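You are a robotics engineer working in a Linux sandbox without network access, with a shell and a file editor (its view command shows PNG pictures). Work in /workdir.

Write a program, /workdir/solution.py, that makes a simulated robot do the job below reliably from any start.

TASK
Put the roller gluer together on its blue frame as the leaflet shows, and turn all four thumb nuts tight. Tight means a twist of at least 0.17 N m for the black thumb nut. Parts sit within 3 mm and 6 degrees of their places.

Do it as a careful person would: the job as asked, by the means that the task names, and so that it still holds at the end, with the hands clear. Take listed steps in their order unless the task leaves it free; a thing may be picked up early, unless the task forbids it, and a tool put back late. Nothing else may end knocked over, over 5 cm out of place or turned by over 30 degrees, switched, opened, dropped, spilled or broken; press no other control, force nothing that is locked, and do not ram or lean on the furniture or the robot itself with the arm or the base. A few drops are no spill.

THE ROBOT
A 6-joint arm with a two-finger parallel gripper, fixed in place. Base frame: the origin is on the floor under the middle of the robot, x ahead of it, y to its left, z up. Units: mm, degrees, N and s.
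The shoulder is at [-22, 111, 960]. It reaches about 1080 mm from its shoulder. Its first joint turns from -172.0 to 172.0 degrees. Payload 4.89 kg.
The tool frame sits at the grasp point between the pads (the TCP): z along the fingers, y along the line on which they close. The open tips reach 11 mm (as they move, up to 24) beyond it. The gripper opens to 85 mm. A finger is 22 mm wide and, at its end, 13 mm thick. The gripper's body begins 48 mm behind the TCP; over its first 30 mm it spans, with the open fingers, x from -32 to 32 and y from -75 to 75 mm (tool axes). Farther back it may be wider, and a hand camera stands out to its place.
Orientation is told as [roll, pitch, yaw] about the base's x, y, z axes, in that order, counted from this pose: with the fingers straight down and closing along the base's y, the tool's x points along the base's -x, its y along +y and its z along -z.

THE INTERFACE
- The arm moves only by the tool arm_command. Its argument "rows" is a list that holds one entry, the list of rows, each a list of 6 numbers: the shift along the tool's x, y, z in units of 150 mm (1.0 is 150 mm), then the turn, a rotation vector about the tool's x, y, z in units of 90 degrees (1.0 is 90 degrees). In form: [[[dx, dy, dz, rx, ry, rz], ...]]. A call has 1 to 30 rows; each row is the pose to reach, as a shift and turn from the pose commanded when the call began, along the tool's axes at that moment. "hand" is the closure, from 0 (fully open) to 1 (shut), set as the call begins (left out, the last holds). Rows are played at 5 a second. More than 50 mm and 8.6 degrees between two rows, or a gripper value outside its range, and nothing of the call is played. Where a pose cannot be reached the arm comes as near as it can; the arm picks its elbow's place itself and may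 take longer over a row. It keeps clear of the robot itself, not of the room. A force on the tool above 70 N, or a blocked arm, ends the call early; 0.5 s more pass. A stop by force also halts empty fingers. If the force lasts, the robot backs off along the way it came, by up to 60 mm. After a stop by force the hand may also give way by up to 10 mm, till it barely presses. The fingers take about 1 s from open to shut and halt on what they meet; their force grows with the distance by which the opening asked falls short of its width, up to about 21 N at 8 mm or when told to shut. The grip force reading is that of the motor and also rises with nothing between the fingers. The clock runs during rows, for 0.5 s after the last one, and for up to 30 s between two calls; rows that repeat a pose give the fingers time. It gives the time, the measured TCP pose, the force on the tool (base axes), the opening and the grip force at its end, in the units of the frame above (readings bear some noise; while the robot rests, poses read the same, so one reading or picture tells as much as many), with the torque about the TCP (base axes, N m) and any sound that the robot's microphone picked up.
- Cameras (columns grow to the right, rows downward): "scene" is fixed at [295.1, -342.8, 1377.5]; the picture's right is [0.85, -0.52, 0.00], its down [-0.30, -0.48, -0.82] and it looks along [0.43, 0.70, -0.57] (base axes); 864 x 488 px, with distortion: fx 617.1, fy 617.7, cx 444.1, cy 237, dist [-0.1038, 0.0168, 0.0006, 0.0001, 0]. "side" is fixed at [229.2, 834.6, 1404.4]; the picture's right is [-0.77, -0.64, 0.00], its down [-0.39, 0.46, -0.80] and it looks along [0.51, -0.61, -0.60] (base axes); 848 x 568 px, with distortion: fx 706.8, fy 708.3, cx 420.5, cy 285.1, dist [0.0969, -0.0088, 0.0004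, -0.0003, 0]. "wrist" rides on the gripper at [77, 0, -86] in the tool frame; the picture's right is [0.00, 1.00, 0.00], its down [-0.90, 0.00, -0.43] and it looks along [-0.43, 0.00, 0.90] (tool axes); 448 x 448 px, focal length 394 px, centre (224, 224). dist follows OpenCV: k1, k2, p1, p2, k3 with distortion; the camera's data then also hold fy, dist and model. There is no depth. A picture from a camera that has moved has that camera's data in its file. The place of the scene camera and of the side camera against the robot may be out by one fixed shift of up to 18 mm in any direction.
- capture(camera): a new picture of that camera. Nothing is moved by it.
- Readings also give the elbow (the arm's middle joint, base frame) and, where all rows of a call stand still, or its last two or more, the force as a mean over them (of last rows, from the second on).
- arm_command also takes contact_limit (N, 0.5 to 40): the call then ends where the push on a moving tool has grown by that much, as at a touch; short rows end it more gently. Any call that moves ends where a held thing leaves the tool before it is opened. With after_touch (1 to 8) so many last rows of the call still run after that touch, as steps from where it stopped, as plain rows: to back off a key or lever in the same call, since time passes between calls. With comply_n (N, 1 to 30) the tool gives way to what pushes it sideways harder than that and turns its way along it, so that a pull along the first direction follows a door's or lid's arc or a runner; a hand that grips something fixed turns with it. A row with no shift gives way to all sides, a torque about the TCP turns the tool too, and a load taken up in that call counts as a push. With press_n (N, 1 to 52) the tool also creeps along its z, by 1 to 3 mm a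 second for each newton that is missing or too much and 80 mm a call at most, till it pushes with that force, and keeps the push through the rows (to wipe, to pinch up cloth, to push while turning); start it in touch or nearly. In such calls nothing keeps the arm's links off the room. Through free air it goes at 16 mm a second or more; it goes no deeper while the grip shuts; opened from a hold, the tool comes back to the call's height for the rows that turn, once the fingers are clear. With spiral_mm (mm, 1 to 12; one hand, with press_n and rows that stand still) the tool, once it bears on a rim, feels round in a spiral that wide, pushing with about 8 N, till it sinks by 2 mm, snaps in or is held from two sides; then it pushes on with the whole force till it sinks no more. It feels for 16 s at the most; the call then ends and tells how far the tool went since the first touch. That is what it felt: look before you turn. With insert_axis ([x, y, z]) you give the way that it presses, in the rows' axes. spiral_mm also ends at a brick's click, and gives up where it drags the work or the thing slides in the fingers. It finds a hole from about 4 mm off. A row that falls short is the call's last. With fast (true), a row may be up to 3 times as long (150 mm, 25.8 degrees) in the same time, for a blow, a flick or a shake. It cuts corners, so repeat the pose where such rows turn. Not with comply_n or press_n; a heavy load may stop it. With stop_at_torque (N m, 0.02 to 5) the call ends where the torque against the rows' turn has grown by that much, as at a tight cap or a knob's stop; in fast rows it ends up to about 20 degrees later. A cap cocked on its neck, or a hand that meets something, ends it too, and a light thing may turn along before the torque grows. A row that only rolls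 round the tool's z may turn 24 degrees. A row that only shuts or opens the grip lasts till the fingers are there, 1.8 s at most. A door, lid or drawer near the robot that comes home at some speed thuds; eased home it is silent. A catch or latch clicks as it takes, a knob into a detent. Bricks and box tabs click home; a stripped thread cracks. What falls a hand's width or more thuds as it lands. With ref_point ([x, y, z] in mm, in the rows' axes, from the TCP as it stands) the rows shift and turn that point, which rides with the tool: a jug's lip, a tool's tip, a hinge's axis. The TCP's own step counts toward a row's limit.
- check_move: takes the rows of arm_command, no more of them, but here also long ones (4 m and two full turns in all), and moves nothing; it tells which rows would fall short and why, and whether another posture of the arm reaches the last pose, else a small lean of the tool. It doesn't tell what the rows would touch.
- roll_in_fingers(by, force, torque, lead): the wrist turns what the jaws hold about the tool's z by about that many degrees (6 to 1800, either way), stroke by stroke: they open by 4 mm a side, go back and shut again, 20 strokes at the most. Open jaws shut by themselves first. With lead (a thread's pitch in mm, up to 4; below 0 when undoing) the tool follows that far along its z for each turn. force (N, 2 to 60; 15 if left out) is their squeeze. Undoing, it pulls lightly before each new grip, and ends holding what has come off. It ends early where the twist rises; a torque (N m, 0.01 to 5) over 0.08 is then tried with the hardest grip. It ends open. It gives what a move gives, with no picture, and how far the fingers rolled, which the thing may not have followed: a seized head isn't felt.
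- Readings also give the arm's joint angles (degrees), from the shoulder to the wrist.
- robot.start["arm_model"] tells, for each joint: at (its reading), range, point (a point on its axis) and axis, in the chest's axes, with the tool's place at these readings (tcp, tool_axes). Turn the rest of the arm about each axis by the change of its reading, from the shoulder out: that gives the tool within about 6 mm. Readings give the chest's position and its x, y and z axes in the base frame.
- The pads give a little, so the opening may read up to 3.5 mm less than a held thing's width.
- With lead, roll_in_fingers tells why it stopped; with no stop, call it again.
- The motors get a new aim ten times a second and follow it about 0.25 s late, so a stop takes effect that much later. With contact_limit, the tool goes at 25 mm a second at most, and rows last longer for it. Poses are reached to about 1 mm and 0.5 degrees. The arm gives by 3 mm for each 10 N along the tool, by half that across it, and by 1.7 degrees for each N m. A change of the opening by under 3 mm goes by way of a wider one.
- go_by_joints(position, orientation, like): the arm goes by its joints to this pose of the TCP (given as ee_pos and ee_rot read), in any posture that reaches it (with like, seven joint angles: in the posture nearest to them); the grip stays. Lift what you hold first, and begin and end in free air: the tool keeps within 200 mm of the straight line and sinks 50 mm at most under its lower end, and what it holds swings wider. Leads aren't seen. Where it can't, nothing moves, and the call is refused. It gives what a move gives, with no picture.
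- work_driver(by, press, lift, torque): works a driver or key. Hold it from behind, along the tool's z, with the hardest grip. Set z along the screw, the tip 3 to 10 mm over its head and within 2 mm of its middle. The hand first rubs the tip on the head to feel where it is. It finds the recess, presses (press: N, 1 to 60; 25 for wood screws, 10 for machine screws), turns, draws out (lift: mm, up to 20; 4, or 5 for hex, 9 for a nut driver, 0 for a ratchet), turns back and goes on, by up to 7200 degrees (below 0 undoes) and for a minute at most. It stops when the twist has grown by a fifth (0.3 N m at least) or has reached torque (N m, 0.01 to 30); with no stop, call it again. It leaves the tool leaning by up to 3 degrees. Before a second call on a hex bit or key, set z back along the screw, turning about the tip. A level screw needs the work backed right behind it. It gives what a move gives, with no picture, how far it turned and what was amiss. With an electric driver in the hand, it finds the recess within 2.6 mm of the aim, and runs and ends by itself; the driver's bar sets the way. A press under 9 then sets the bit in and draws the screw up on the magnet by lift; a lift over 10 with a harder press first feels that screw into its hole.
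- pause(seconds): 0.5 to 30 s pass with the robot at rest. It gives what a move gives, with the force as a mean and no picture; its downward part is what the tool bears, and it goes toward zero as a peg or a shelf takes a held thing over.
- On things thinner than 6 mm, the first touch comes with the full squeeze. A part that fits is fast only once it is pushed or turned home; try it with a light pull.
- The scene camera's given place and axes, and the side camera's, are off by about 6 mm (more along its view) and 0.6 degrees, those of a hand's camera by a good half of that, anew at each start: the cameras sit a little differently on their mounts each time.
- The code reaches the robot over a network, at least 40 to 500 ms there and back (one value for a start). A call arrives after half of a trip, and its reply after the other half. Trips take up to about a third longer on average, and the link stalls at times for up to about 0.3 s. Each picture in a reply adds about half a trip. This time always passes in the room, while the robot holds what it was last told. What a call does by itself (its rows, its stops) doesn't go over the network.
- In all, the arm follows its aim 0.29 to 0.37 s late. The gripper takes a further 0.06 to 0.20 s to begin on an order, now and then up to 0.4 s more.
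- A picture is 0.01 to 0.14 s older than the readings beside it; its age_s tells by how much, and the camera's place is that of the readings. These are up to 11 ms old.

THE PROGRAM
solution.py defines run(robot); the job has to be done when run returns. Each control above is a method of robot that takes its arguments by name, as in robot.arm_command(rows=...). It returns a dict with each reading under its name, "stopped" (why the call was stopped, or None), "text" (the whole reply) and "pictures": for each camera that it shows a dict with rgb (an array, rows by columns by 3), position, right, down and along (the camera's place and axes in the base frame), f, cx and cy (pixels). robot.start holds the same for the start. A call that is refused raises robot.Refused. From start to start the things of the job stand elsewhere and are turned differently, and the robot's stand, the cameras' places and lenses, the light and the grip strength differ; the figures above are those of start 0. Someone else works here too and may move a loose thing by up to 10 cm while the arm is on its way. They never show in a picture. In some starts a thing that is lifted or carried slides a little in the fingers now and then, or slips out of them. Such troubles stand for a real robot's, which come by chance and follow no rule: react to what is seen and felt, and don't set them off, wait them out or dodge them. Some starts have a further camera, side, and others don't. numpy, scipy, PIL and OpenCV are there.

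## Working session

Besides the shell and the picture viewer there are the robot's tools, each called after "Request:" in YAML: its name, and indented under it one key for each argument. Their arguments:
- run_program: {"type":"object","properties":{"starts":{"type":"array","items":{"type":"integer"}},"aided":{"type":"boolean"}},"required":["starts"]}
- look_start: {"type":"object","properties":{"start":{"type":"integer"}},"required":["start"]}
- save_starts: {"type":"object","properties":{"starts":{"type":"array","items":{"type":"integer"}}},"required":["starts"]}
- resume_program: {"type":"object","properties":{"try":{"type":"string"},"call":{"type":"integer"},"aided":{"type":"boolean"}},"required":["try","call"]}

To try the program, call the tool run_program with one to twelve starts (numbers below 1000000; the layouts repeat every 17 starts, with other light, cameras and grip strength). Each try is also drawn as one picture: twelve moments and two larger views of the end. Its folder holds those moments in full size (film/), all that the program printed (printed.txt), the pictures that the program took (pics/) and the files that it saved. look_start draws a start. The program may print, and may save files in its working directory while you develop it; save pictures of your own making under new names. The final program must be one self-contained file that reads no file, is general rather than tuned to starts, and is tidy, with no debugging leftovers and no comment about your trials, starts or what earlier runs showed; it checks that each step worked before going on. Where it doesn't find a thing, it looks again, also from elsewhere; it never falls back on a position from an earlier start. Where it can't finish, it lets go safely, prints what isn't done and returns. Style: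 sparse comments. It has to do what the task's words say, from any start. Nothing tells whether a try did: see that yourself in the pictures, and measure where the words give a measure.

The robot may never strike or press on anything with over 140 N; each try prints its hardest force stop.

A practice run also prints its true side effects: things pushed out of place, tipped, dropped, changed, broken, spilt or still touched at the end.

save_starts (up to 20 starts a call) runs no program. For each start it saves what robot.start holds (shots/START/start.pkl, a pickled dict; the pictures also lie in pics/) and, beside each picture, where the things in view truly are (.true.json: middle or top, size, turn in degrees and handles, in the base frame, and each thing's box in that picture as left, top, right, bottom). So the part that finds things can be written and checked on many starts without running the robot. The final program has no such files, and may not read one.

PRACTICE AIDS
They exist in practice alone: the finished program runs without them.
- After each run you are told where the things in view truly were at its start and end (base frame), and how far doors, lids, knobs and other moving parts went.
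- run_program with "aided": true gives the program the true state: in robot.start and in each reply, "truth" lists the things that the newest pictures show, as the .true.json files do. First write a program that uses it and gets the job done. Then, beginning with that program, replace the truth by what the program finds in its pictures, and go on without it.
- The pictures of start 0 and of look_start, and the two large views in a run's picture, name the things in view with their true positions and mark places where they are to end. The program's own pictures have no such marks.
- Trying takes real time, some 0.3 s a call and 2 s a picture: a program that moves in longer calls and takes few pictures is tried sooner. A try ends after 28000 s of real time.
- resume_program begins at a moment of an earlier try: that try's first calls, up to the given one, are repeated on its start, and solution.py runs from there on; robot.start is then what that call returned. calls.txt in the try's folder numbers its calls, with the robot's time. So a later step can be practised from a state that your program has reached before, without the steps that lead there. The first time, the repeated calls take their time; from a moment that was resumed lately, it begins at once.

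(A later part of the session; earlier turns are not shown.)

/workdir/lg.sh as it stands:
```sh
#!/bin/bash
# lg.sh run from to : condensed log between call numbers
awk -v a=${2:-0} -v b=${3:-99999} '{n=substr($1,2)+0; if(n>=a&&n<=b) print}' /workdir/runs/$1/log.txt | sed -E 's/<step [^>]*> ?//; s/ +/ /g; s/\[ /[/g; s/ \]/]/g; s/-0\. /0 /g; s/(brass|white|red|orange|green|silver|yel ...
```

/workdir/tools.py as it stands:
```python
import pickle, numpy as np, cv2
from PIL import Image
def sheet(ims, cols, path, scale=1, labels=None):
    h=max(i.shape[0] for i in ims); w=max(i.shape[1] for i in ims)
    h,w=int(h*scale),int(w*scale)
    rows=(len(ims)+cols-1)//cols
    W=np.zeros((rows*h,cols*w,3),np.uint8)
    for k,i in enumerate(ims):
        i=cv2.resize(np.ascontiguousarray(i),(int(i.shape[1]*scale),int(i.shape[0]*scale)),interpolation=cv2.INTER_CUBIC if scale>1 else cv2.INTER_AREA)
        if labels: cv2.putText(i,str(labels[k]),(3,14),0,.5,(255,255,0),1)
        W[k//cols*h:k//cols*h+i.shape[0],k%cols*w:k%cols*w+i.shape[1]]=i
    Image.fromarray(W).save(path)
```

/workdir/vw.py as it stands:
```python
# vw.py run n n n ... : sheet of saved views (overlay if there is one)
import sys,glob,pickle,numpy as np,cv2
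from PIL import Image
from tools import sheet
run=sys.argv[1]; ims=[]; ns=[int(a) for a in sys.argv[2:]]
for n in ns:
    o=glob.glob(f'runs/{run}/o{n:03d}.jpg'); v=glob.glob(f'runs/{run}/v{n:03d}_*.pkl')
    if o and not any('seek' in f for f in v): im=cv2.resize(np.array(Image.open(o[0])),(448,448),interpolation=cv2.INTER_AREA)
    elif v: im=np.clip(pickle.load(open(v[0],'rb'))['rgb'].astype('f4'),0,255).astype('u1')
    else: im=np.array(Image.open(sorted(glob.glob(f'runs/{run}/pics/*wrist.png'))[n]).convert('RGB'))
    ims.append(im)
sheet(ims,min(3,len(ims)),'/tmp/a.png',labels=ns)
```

```bash
cd /workdir && ./lg.sh 022_start47 36 75 200 | grep -v close_in; python vw.py 022_start47 1 3 18 19 21 22
```

```text
[36 321s] follow [17] glue pan True (0.69 0.82 0.71 sh1.0) d [-0.04 -0.86 -0.] [0 0. 0.7]
[37 324s] play True to [-234.04 197.1 34.71] err [0.19 -0.59 1.44] 0.34 f [-0.2 0.3 0.3]
[42 342s] held 18 True (0.83 0.87 0.80 sh1.0) d [0.95 0.27 -1.45] [-0.3 -2.8 -0.1] w 43.7 frame [-0.18 0.13 0.03] 399 556
[45 350s] held 19 True (0.78 0.81 0.98 sh1.0) (0.73 0.85 0.98 sh1.0) (0.73 0.86 0.98 sh1.0) d [0. 0.08 0.] [0 0 -0.] w 43.7 frame [-0.16 -0.07 0.05] 366 543
[45 350s] lower . 0
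[46 353s] play False to [0.03 40.33 40.95] err [0.59 0.35 7.04] 0.20 f [-0.2 -0.2 0.9]
[47 377s] arm_command {'press_n': 5, 'spiral_mm': 2.5, 'insert_axis': [-0.5445012893987492, 0.007576452849679425, 0.8387257854658559]} ->  the tool went since the first touch: [2.1, -0.6, 0.7]
[47 377s] = lower False
[47 377s] at [0.84 2.36 5.23] shift [-0.11 -0.03 0.]
[50 385s] held 20 True (0.59 0.78 0.93 sh1.0) (0.72 0.85 0.95 sh1.0) d [1.08 0.18 1.53] [0.4 6.5 -0.6] w 43.7 frame [-0.04 0.03 0.01] 409 543
[53 392s] held 21 True (0.87 0.83 0.91 sh1.0) d [-0.16 0.04 -0.02] [-0.2 1.9 -0.1] w 43.7 frame [-0.11 -0.02 0.05] 393 562
[53 392s] lower . 0
[54 394s] play True to [0.61 38.39 47.61] err [0.52 -0.21 1.77] 0.13 f [-1.4 1.2 2.6]
[54 394s] at [0.42 -0.23 -0.71] shift [-0.1 -0.01 0.]
[58 401s] follow [22] glue pan True (0.72 0.87 0.98 sh1.0) d [-0.38 -0.45 2.12] [2.2 4.7 -0.9]
[58 401s] REJECT 0 glue pan [-0.39 -0.76 0.15]
[58 401s] REJECT 0 glue pan [-0.39 -0.76 0.15]
[58 407s] take <glue pan [-0.4 -0.8 23.1]> <plan c41 w44/51 G[0. 39. 24.] t15> .
[61 415s] follow [23] glue pan True (0.70 0.96 0.99 sh1.0) d [0.08 -0.22 0.73] [-2.6 -0.1 0.4]
[62 418s] play True to [2.02 38.64 47.32] err [0.54 -0.08 0.97] 0.12 f [-0.3 -0.5 0.5]
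[66 428s] held 24 True (0.77 0.87 0.89 sh1.0) (0.77 0.85 0.87 sh1.0) (0.75 0.84 0.87 sh1.0) d [0.04 0.4 0.01] [0 0. -0.] w 44.3 frame [-0.15 -0.19 0.06] 278 408
[66 428s] lower . 0
[67 431s] play False to [0.22 38.35 45.76] err [-1.24 -0.49 4.23] 0.39 f [-0.7 -0.1 -0.5]
[67 431s] at [-0.96 -0.49 1.73] shift [-0.08 -0.21 0.]
[71 437s] follow [25] glue pan True (0.50 0.88 0.98 sh1.0) (0.65 0.78 0.97 sh1.0) d [-0.77 0.38 10.5] [-0.7 -3.6 0.9]
[71 437s] REJECT 0 glue pan [-0.75 0.23 8.51]
[71 437s] REJECT 0 glue pan [-0.75 0.23 8.51]
[71 445s] take <glue pan [-0.7 0.2 31.5]> <plan c36 w70/77 G[17. 0. 21.] t15> .
[73 455s] follow [26] glue pan True (0.61 0.43 0.81 sh0.9) (0.89 0.58 0.93 sh0.8) d [0.7 -0.93 -5.6] [-0.3 1.3 -0.7]
[75 472s] follow [27] glue pan True (0.67 0.97 0.99 sh1.0) d [0.49 0.2 -1.06] [-0.1 -2.7 0.6]
```

View /tmp/a.png

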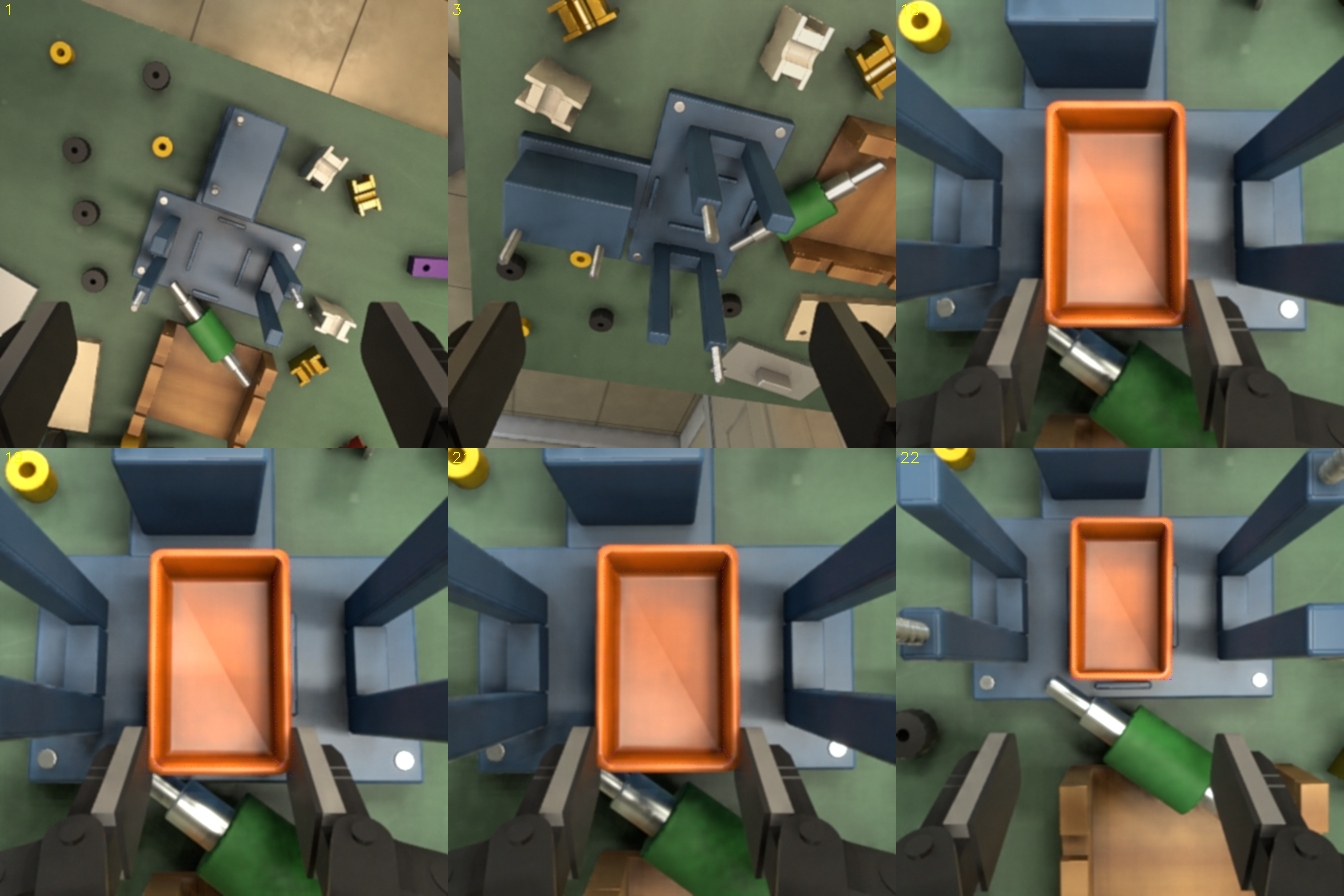

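```bash
cd /workdir && ls && wc -l src/*.py hook.py && cat src/a_geom.py src/b_model.py src/c_arm.py
```

```text
__pycache__
ba0.py
blue0.py
build.py
cache
cal.pkl
dev.py
ed.py
exp1.py
exp2.py
exp3.py
fit2.py
fit3.py
fit4.py
fit5.py
fit6.py
fitdim.py
fits.pkl
framefit.pkl
framefit2.pkl
geo0.py
hook.py
labels.pkl
labels2.pkl
ld.py
lg.sh
lib0.py
pal.py
pal2.py
palette.txt
pics
runs
shots
sm.py
solution.py
src
start0
sv.py
sv2.py
t1.py
t10.py
t11.py
t12.py
t13.py
t14.py
t15.py
t2.py
t3.py
t4.py
t5.py
t6.py
t7.py
t8.py
t9.py
tools.py
vw.py
x.py
  214 src/a_geom.py
  153 src/b_model.py
  134 src/c_arm.py
  293 src/d_vision.py
  216 src/e_world.py
  180 src/f_plan.py
  476 src/g_job.py
  145 hook.py
 1811 total
import collections
import contextlib
import copy
import functools
import itertools
import math

import cv2
import numpy as np
from scipy import ndimage
from scipy.spatial.transform import Rotation

X, Y, Z = np.eye(3)
DOWN = np.diag([-1.0, 1.0, -1.0])


# ---------------------------------------------------------------- poses

def turn(axis, degrees):
    return Rotation.from_rotvec(np.asarray(axis, float) * degrees, degrees=True).as_matrix()


def pose(p=(0, 0, 0), R=None):
    T = np.eye(4)
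    T[:3, 3] = p
    if R is not None:
        T[:3, :3] = R
    return T


def flat(x, y, z, yaw=0.0):
    return pose((x, y, z), turn(Z, yaw))


def inv(T):
    return pose(-T[:3, :3].T @ T[:3, 3], T[:3, :3].T)


def apply(T, points):
    return np.asarray(points, float) @ T[:3, :3].T + T[:3, 3]


def shifted(T, by):
    return pose(T[:3, 3] + by, T[:3, :3])


def nudged(T, d):
    """T shifted by d[:3] and turned about its own origin by d[3:] degrees, in the outer axes."""
    return pose(T[:3, 3] + d[:3], turn(d[3:], 1) @ T[:3, :3])


def rotvec(R):
    return Rotation.from_matrix(R).as_rotvec(degrees=True)


def norm(v):
    return math.hypot(*v)


def cross(a, b):
    return np.array([a[1] * b[2] - a[2] * b[1], a[2] * b[0] - a[0] * b[2], a[0] * b[1] - a[1] * b[0]])


def unit(v):
    return np.asarray(v, float) / max(norm(v), 1e-12)


def angle(a, b):
    return math.degrees(math.acos(np.clip(unit(a) @ unit(b), -1, 1)))


def yaw_of(v):
    return math.degrees(math.atan2(v[1], v[0]))


def gap(A, B):
    return norm(A[:3, 3] - B[:3, 3]), norm(rotvec(A[:3, :3] @ B[:3, :3].T))


# ---------------------------------------------------------------- solids

class Box:
    def __init__(self, centre, size, paint=None):
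        self.c, self.h, self.paint = np.array(centre, float), np.array(size, float) / 2, paint

    def distance(self, p):
        q = np.abs(p - self.c) - self.h
        return np.linalg.norm(np.maximum(q, 0), axis=-1) + np.minimum(q.max(-1), 0)

    def span(self, o, d):
        middle, half = (self.c[:, None] - o) / d, self.h[:, None] / np.abs(d)
        return (middle - half).max(0), (middle + half).min(0)

    def edges(self, step):
        for k in range(3):
            n = max(2, round(2 * self.h[k] / step))
            for i in (-1, 1):
                for j in (-1, 1):
                    p = np.tile(np.roll([0.0, i, j], k), (n, 1))
                    p[:, k] = (np.arange(n) + 0.5) * 2 / n - 1
                    yield self.c + p * self.h, np.tile(np.eye(3)[k], (n, 1))

    def outline(self, eye, step):
        return []

    def skin(self, step):
        axes = [np.linspace(-1, 1, max(2, math.ceil(2 * h / step) + 1)) for h in self.h]
        g = np.stack(np.meshgrid(*axes), -1).reshape(-1, 3)
        return self.c + g[np.abs(g).max(1) > 0.999] * self.h


class Cyl:
    def __init__(self, centre, axis, diameter, length, paint=None):
        self.c, self.k, self.r, self.l, self.paint = np.array(centre, float), axis, diameter / 2, length / 2, paint
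        self.a, self.u, self.v = np.roll(np.eye(3), -axis, 0)

    def distance(self, p):
        p = p - self.c
        a, b = np.hypot(p @ self.u, p @ self.v) - self.r, np.abs(p[..., self.k]) - self.l
        return np.hypot(np.maximum(a, 0), np.maximum(b, 0)) + np.minimum(np.maximum(a, b), 0)

    def span(self, o, d):
        (oa, ou, ov), (da, du, dv) = ([w[(self.k + i) % 3] for i in range(3)] for w in (o - self.c[:, None], d))
        a, b = du * du + dv * dv, ou * du + ov * dv
        root = a * self.r ** 2 - (ou * dv - ov * du) ** 2
        s, middle, half = np.sqrt(np.maximum(root, 0)), -oa / da, self.l / np.abs(da)
        return np.maximum((-b - s) / a, middle - half), np.where(root > 0, np.minimum((s - b) / a, middle + half), -1e9)

    def ring(self, step):
        t = np.linspace(0, 2 * np.pi, max(12, round(2 * np.pi * self.r / step)), endpoint=False)[:, None] + 0.1
        return np.cos(t) * self.u + np.sin(t) * self.v

    def edges(self, step):
        out = self.ring(step)
        for end in (-1, 1):
            yield self.c + end * self.l * self.a + self.r * out, np.cross(self.a, out)

    def outline(self, eye, step):
        e = eye - self.c
        e = e - (e @ self.a) * self.a
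        if norm(e) < 1.2 * self.r:
            return []
        n = max(2, round(2 * self.l / step))
        line = self.c + ((np.arange(n) + 0.5) * 2 / n - 1)[:, None] * self.l * self.a
        cos = self.r / norm(e)
        side = np.cross(self.a, unit(e)) * math.sqrt(1 - cos * cos)
        return [(line + self.r * (cos * unit(e) + s * side), np.tile(self.a, (n, 1))) for s in (-1, 1)]

    def skin(self, step):
        out = self.ring(step)
        along = np.linspace(-self.l, self.l, max(2, math.ceil(2 * self.l / step) + 1))
        rings = [(t, self.r) for t in along] + [(t, r) for t in along[[0, -1]] for r in np.arange(self.r - step, 0, -step)]
        return self.c + np.concatenate([t * self.a + r * out for t, r in rings])


class Shape:
    """A union of boxes and cylinders, less some cuts."""

    def __init__(self, solids, cuts=(), step=2.0):
        self.solids, self.cuts, self.step = solids, cuts, step
        found = [(p, t, np.full(len(p), i if i < len(solids) else 0))
                 for i, s in enumerate([*solids, *cuts]) for p, t in s.edges(step)]
        p, t, owner = map(np.concatenate, zip(*found))
        u = np.cross(t, np.where(np.abs(t[:, 2:]) > 0.9, X, Z))
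        u = np.where(np.abs(t[:, :1]) + np.abs(t[:, 2:]) < 1e-6, X, u)
        u /= np.linalg.norm(u, axis=1, keepdims=True)
        v = np.cross(t, u)
        filled = sum(self.distance(p + 0.4 * (math.cos(a) * u + math.sin(a) * v)) < 0
                     for a in (np.arange(8) + 0.5) * np.pi / 4)
        crease = filled % 4 != 0
        self.points, self.tangents, self.owner = p[crease], t[crease], owner[crease]
        skin = np.concatenate([s.skin(4.0) for s in solids])
        self.skin = skin[self.distance(skin) < 0.005]
        self.lo, self.hi = self.skin.min(0), self.skin.max(0)
        self.radius = float(np.linalg.norm(self.skin, axis=1).max())
        self.bounds = Box((self.lo + self.hi) / 2, self.hi - self.lo + 1)
        self.corners = np.stack(np.meshgrid(*zip(self.lo, self.hi)), -1).reshape(-1, 3)

    def distance(self, p):
        d = np.min([s.distance(p) for s in self.solids], 0)
        for cut in self.cuts:
            d = np.maximum(d, -cut.distance(p))
        return d

    def cast(self, o, d):
        """Where rays o + t d first meet the shape (inf for a miss), and which solid they meet."""
        shape = np.broadcast_shapes(o.shape, d.shape)
        o, d = (np.broadcast_to(w, shape).reshape(-1, 3).T.copy() for w in (o, np.where(np.abs(d) < 1e-7, 1e-7, d)))
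        depth, which = np.full(d.shape[1], np.inf), np.zeros(d.shape[1], int)
        near, far = self.bounds.span(o, d)
        close = np.flatnonzero(near < far)
        if len(close):
            o, d, hits = o[:, close], d[:, close], []
            holes = [cut.span(o, d) for cut in self.cuts]
            for solid in self.solids:
                near, far = solid.span(o, d)
                for a, b in holes:
                    near = np.where((a <= near + 1e-6) & (b > near), b, near)
                hits.append(np.where((near < far - 1e-6) & (far > 0), near, np.inf))
            depth[close], which[close] = np.min(hits, 0), np.argmin(hits, 0)
        return depth.reshape(shape[:-1]), which.reshape(shape[:-1])

    def hides(self, eye, p, slack=0.7):
        d = p - eye
        length = np.sqrt(np.einsum("ij,ij->i", d, d))
        return self.cast(eye, d / length[:, None])[0] < length - slack

    def seen_edges(self, eye):
        found = [(self.points, self.tangents, self.owner)]
        for i, solid in enumerate(self.solids):
            found += [(p, t, np.full(len(p), i)) for p, t in solid.outline(eye, self.step)]
        p, t, owner = map(np.concatenate, zip(*found))
        seen = ~self.hides(eye, p) & (self.distance(p) > -0.2)
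        return p[seen], t[seen], owner[seen]


# ---------------------------------------------------------------- the kit

BENCH = 740.0
POST_STUDS = ((52, 19.5), (-52, -19.5))
FEED_STUDS = ((26, -68), (26, -123))


def frame_shape():
    solids = [Box((0, 0, 5.15), (147.2, 88.2, 10.3), "blue"), Box((10.3, -89.7, 5.15), (58.3, 95.2, 10.3), "blue"),
              Box((11, -92.85, 31.8), (45.3, 79.2, 53.5), "blue")]
    for i in (-1, 1):
        solids += [Box((52 * i, 0, 14.3), (11.6, 30, 18.6), "blue"), Box((24.8 * i, 0, 10.8), (2.1, 38.3, 11.7), "blue"),
                   Box((0, 37.8 * i, 10.8), (28.2, 2.1, 11.7), "blue")]
        for j in (-1, 1):
            solids += [Box((52 * i, 19.5 * j, 55.1), (10.8, 12.7, 100.3), "blue"), Cyl((67 * i, 36 * j, 11), 2, 6.8, 3, "pale")]
    solids += [Cyl((x, y, 114.65), 2, 5.85, 29.3, "pale") for x, y in POST_STUDS]
    solids += [Cyl((x, y, 68.3), 2, 5.85, 36.6, "pale") for x, y in FEED_STUDS]
    return Shape(solids, step=3.0)


def cradle_shape():
    walls = [Box((52 * i, 0, 18.5), (12, 109, 37), "wood") for i in (-1, 1)]
    return Shape([Box((0, 0, 2.8), (116, 109, 5.6), "wood"), *walls],
                 [Box((52 * i, 28 * j, 34), (12.02, 12.4, 6.02)) for i in (-1, 1) for j in (-1, 1)], step=3.0)


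def bearing_shape(height, paint, notches):
    flanges = [Box((8.1 * i, 0, 0), (3, 34, height), paint) for i in (-1, 1)]
    cuts = [cut for k in notches for cut in (Cyl((0, 0, height / 2 * k), 0, 10.4, 19.22),
                                             Box((0, 0, (height / 2 + 0.49) * k), (19.22, 10.4, 1)))]
    return Shape([Box((0, 0, 0), (13.2, 24, height), paint), *flanges], cuts, step=1.5)


def roller_shape(diameter, length, paint, handwheel):
    solids = [Cyl((0, 0, 0), 0, diameter, length, paint), Cyl((0, 0, 0), 0, 16, 82, "pale")]
    if handwheel:
        return Shape(solids + [Cyl((9, 0, 0), 0, 10, 144, "pale"), Cyl((84, 0, 0), 0, 41.6, 11.4, "black")])
    return Shape(solids + [Cyl((0, 0, 0), 0, 10, 126, "pale")])


def holes(places, diameter, depth, z=0):
    return [Cyl((x, y, z), 2, diameter, depth + 0.02) for x, y in places]


def tip_reach(width):
    """How far the finger tips stand beyond the TCP."""
    return np.sqrt(57.15 ** 2 - (np.minimum(width, 86) / 2 - 4.9) ** 2) - 32.5


@functools.lru_cache(None)
def hand_shape(width, whole=True):
    tip, y = tip_reach(width), width / 2
    solids = []
    for i in (-1, 1):
        solids += [Box((0, i * (y + 3.3), tip - 19), (22, 6.6, 38)), Box((0, i * (y + 10), tip - 23), (15, 7, 46)),
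                   Box((0, i * (y + 17), tip - 52), (27, 28, 19)), Box((0, i * (y + 7), tip - 48), (39, 13, 18))]
    if whole:
        solids += [Box((0, i * 56, -64), (27, 38, 62)) for i in (-1, 1)]
        solids += [Box((0, 0, -66), (40, 2 * max(y + 8, 38), 36)), Cyl((0, 0, -66), 2, 64, 36), Cyl((0, 0, -163), 2, 78, 158),
                   Box((79.5, 0, -101.5), (33, 26, 41)), Box((-42, 0, -101.5), (22, 40, 35))]
    return Shape(solids, step=10.0)


class Kind:
    """A sort of part. A grip is (middle, closing axis, width, half size of the patch that the pads can bear on)."""

    def __init__(self, name, count, shape, grips, same, rests, spin=None):
        self.name, self.count, self.shape, self.grips, self.spin = name, count, shape, grips, spin
        self.paint = shape.solids[0].paint
        self.same = [np.eye(3)] + [turn(axis, 180) for axis in same]
        self.rests = [np.eye(3)] + [turn(axis, degrees) for axis, degrees in rests]
        body = shape.solids[0].skin(4.0) if spin is X else shape.skin
        self.radius = math.sqrt(np.ptp(body[:, 0]) * np.ptp(body[:, 1]) / math.pi)

    def resting(self, R, x, y):
        return pose((x, y, -(self.shape.skin @ R[2]).min()), R)


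def bearing(name, height, paint, notches):
    grips = [((0, 0, 0), X, 19.2, (0, 17, height / 2)), ((0, 0, 0), Y, 34, (9.6, 0, height / 2))]
    both = len(notches) == 2
    return Kind(name, 2, bearing_shape(height, paint, notches), grips, [Z, X, Y] if both else [Z],
                [(X, 90), (Y, 90)] + ([] if both else [(X, 180)]))


def roller(name, diameter, length, paint, handwheel):
    grips = [((0, 0, 0), Y, diameter, (length / 2, 0, 0)), ((0, 0, diameter / 4 + 4), X, length, (0, 8, diameter / 4 - 4.5))]
    grips += [((x, 0, 0), Y, 16, (8, 0, 0)) for x in (length / 2 + 14, -length / 2 - 14)]
    return Kind(name, 1, roller_shape(diameter, length, paint, handwheel), grips, [] if handwheel else [Z], [], spin=X)


FRAME, CRADLE = frame_shape(), cradle_shape()
LOWER = bearing("brass lower bearing", 21, "brass", [1])
MIDDLE = bearing("white middle bearing", 41, "pale", [-1, 1])
TOP = bearing("red top bearing", 21, "red", [-1])
GLUE_ROLLER = roller("brass glue roller", 47.6, 17.4, "brass", True)
PRESS_ROLLER = roller("green press roller", 32, 44, "green", False)
PAN = Kind("orange glue pan", 1, Shape([Box((0, 0, 0), (43.6, 69.6, 24), "orange")], [Box((0, 0, 1.3), (38.4, 64.4, 21.42))]),
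           [((0, 0, 0), Y, 70, (22, 0, 12)), ((0, 0, 0), X, 44, (0, 35, 12)),
            *(((20.5 * i, 0, 0), X, 2.6, (0, 32, 12)) for i in (-1, 1)), *(((0, 33.5 * i, 0), Y, 2.6, (19, 0, 12)) for i in (-1, 1))],
           [Z], [(X, 180), (Y, 90), (X, 90)])
BRIDGE = Kind("silver bridge plate", 1,
              Shape([Box((0, 0, -9), (128, 58, 8), "pale"), Box((0, 0, 3), (39, 11.6, 20), "pale")], holes(POST_STUDS, 7.6, 8, -9)),
              [((0, 0, 4), Y, 11.6, (19.5, 0, 9)), ((0, 0, -9), Y, 58, (64, 0, 4))], [Z], [(X, 142), (X, 180)])
FEED = Kind("cream feed plate", 1, Shape([Box((0, 0, 0), (58, 102, 10), "pale")], holes(((17, -36), (17, 19)), 7.5, 10)),
            [((0, 0, 0), X, 58, (0, 51, 5))], [], [(Y, 180)])
BAR = Kind("purple guide bar", 1, Shape([Box((0, 0, 0), (18, 80, 14), "purple")], holes(((0, -27.5), (0, 27.5)), 7.5, 14)),
           [((0, 0, 0), X, 18, (0, 40, 7)), ((0, 0, 0), Z, 14, (9, 40, 0)), ((0, 0, 0), Y, 80, (9, 0, 7))], [Z, X, Y], [(Y, 90)])
BUFFER = Kind("yellow rubber buffer", 2, Shape([Cyl((0, 0, 0), 2, 18, 10, "yellow")], holes([(0, 0)], 7.1, 10), step=1.0),
              [((0, 0, 0), Y, 18, (0, 0, 5))], [X], [(X, 90)], spin=Z)
NUT = Kind("black thumb nut", 4,
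           Shape([Cyl((0, 0, 2.35), 2, 22.8, 11.2, "black"), Cyl((0, 0, -5), 2, 13.5, 6, "black")], holes([(0, 0)], 6.1, 16), step=1.0),
           [((0, 0, 2.1), Y, 23.5, (0, 0, 5.9))], [], [(X, 180), (X, 90)], spin=Z)
KINDS = [PRESS_ROLLER, GLUE_ROLLER, PAN, BAR, TOP, BUFFER, LOWER, BRIDGE, FEED, MIDDLE, NUT]


# The leaflet's steps: the part, its place, how far above that it first meets the frame, and how far it may slide down by itself.
Step = collections.namedtuple("Step", "kind goal entry slide", defaults=(0,))
HOVER = 6
STEPS = [Step(PAN, flat(0, 0, 23), 6, 4),
         *(Step(LOWER, flat(x, 0, 34.5), 83, 28) for x in (-52, 52)),
         Step(GLUE_ROLLER, flat(0, 0, 45), 67),
         *(Step(MIDDLE, flat(x, 0, 65.5), 62) for x in (-52, 52)),
         Step(PRESS_ROLLER, flat(0, 0, 86), 26),
         *(Step(TOP, flat(x, 0, 96.5), 21) for x in (-52, 52)),
         Step(BRIDGE, flat(0, 0, 120), 23),
         *(Step(BUFFER, flat(x, y, 120), 15) for x, y in POST_STUDS),
         *(Step(NUT, flat(x, y, 133), 5) for x, y in POST_STUDS),
         Step(FEED, flat(9, -87, 64), 28.5),
         Step(BAR, flat(26, -95.5, 76), 18.5),
         *(Step(NUT, flat(x, y, 91), 4.5) for x, y in FEED_STUDS)]


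class Thing:
    def __init__(self, shape, T, kind=None):
        self.shape, self.T, self.kind = shape, T, kind
        self.fitted, self.tight, self.shunned, self.cached = False, False, [], (None, None)

    def relief(self):
        """The lowest corner of the thing's outline in plan, and its heights from there in cells of 1 mm."""
        if self.cached[0] is not self.T:
            plan = apply(self.T, self.shape.skin)[:, :2]
            lo, hi = np.floor(plan.min(0)).astype(int) - 1, np.ceil(plan.max(0)).astype(int) + 2
            above = np.stack(np.meshgrid(np.arange(lo[0], hi[0]), np.arange(lo[1], hi[1]), [500], indexing="ij"), -1)[:, :, 0]
            depth = self.shape.cast(apply(inv(self.T), above), -self.T[2, :3])[0]
            self.cached = self.T, (lo, np.maximum(500 - depth, 0))
        return self.cached[1]

    def hides(self, eye, p):
        back = inv(self.T)
        return self.shape.hides(apply(back, eye), apply(back, p))


# ---------------------------------------------------------------- the arm

UPPER_ARM, FOREARM, SIDE_OFFSET, WRIST_LINK, HAND_LENGTH = 425.0, 392.0, 134.0, 100.0, 242.0
TIGHTENING_TORQUE, THREAD_PITCH = 0.25, 1.0


def closure(width):
    return float(np.clip(1 - width / 85, 0, 1))


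class Arm:
    """Poses are told in the working axes, into which origin takes the base frame."""

    def __init__(self, robot):
        self.robot, start = robot, robot.start
        self.origin, self.mount, self.offsets, self.view = flat(0, 0, -BENCH), GIVEN_MOUNT.copy(), [], None
        first_joint = np.array(start["arm_model"]["point"][0]) @ np.array(start["chest axes"])
        self.shoulder = apply(self.origin, start["chest position"] + first_joint)
        self.note(start)

    def note(self, reply):
        self.reading = pose(reply["ee_pos"], Rotation.from_euler("xyz", reply["ee_rot"], degrees=True).as_matrix() @ DOWN)
        self.width, self.force = reply["grip_width"], self.origin[:3, :3] @ reply["contact_force"]
        self.stopped, self.text = reply.get("stopped"), reply["text"]

    @property
    def tool(self):
        return self.origin @ shifted(self.reading, np.median(self.offsets, 0) if self.offsets else 0)

    def rebase(self, F):
        self.origin, self.shoulder = inv(F) @ self.origin, apply(inv(F), self.shoulder)

    def look(self):
        view = View(self.robot.capture(camera="wrist")["pictures"]["wrist"], self.origin, self.mount, self.width)
        self.offsets.append((inv(self.origin) @ view.tool - self.reading)[:3, 3])
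        self.view = view
        return view

    def would_show(self, T, points, others):
        view = copy.copy(self.view)
        view.tool = T
        return view.shows(points, others, border=12).mean()

    def links(self, p, z):
        """For a TCP and tool axis: the arm plane's normal, the last link's direction, and the forearm's end."""
        wrist = p - HAND_LENGTH * z - self.shoulder
        bearing = math.atan2(wrist[1], wrist[0]) - math.asin(SIDE_OFFSET / max(norm(wrist[:2]), SIDE_OFFSET))
        side = np.array([-math.sin(bearing), math.cos(bearing), 0])
        out = unit(cross(z, side))
        return side, out, wrist - WRIST_LINK * out - SIDE_OFFSET * side

    def roll(self, T):
        out = self.links(T[:3, 3], T[:3, 2])[1]
        return math.degrees(math.atan2(T[:3, 0] @ cross(out, T[:3, 2]), -T[:3, 0] @ out))

    def rolled(self, p, z, roll):
        out = self.links(p, z)[1]
        x = turn(z, roll) @ -out
        return pose(p, np.column_stack([x, cross(z, x), z]))

    def slack(self, T):
        return UPPER_ARM + FOREARM - norm(self.links(T[:3, 3], T[:3, 2])[2])

    def reaches(self, T, spare=1.5):
        side, _, end = self.links(T[:3, 3], T[:3, 2])
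        return (norm(end) < UPPER_ARM + FOREARM - spare and end @ cross(side, Z) > 170
                and T[2, 2] < -0.3 and abs(self.roll(T)) < 165)

    def within_reach(self, T):
        return shifted(T, 1.15 * max(1.5 - self.slack(T), 0) * unit((self.shoulder - T[:3, 3]) * (1, 1, 0)))

    def bones(self, T):
        """Points along the middle of the forearm and wrist."""
        side, out, end = self.links(T[:3, 3], T[:3, 2])
        length = min(norm(end), UPPER_ARM + FOREARM)
        ahead = (UPPER_ARM ** 2 - FOREARM ** 2 + length ** 2) / (2 * length)
        elbow = unit(end) * ahead + cross(unit(end), side) * math.sqrt(max(UPPER_ARM ** 2 - ahead ** 2, 0))
        knee = end + SIDE_OFFSET * side
        return self.shoulder + np.concatenate([np.linspace(elbow, end, 13)[5:-1], np.linspace(end - 25 * side, knee, 6),
                                               np.linspace(knee - 10 * out, knee + WRIST_LINK * out, 4)])

    def line(self, A, B, step, swing=7.0):
        """Poses from A to B on a straight line, rolling the way that the last joint allows."""
        r0, r1 = self.roll(A), self.roll(B)
        if gap(A, B)[1] < 3:
            r1 = r0 + (r1 - r0 + 180) % 360 - 180
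        n = max(1, math.ceil(max(norm(B[:3, 3] - A[:3, 3]) / step, gap(A, B)[1] / swing, abs(r1 - r0) / swing)))
        while True:
            poses = [self.rolled(A[:3, 3] + (B - A)[:3, 3] * t, unit(A[:3, 2] + (B - A)[:3, 2] * t), r0 + (r1 - r0) * t)
                     for t in np.arange(1, n + 1) / n]
            if all(gap(a, b)[1] < 8.2 for a, b in zip([A] + poses, poses)) or n > 150:
                return poses
            n += 1 + n // 5

    def play(self, poses, **options):
        """Runs through the poses; False if something ended that early."""
        origin = self.tool
        for i in range(0, len(poses), 30):
            steps = [inv(origin) @ T for T in poses[i:i + 30]]
            rows = [[float(v) for v in np.r_[D[:3, 3] / 150, rotvec(D[:3, :3]) / 90]] for D in steps]
            self.note(self.robot.arm_command(rows=[rows], **options))
            if self.stopped or "out of reach" in self.text:
                return False
            origin = poses[i + len(rows) - 1]
        return True

    def rows(self, path, step):
        """Poses about this far apart along a path."""
        rows, last, before = [], self.tool, self.tool
        for corner in path:
            for T in self.line(before, corner, step / 3, 2.7):
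                if gap(last, T)[0] > step or gap(last, T)[1] > 8:
                    rows, last = rows + [before], before
                before = T
            before = corner
        return rows + path[-1:]

    def move(self, T, step=30.0, rest=1, **options):
        return self.play(self.line(self.tool, T, step) + [T] * rest, **options)

    def twist(self, degrees):
        """Screws a nut down; True once it is tight."""
        self.note(self.robot.roll_in_fingers(by=degrees, torque=TIGHTENING_TORQUE, lead=THREAD_PITCH))
        return "rose to the torque" in self.text

    def feel(self, press, radius):
        """Presses straight down and circles until what is held sinks in."""
        axis = [float(v) for v in -self.tool[2, :3]]
        self.note(self.robot.arm_command(rows=[[[0.0] * 6] * 2], press_n=press, spiral_mm=radius, insert_axis=axis))

    def grip(self, width):
        self.play([self.tool] * 2, hand=closure(width))
```

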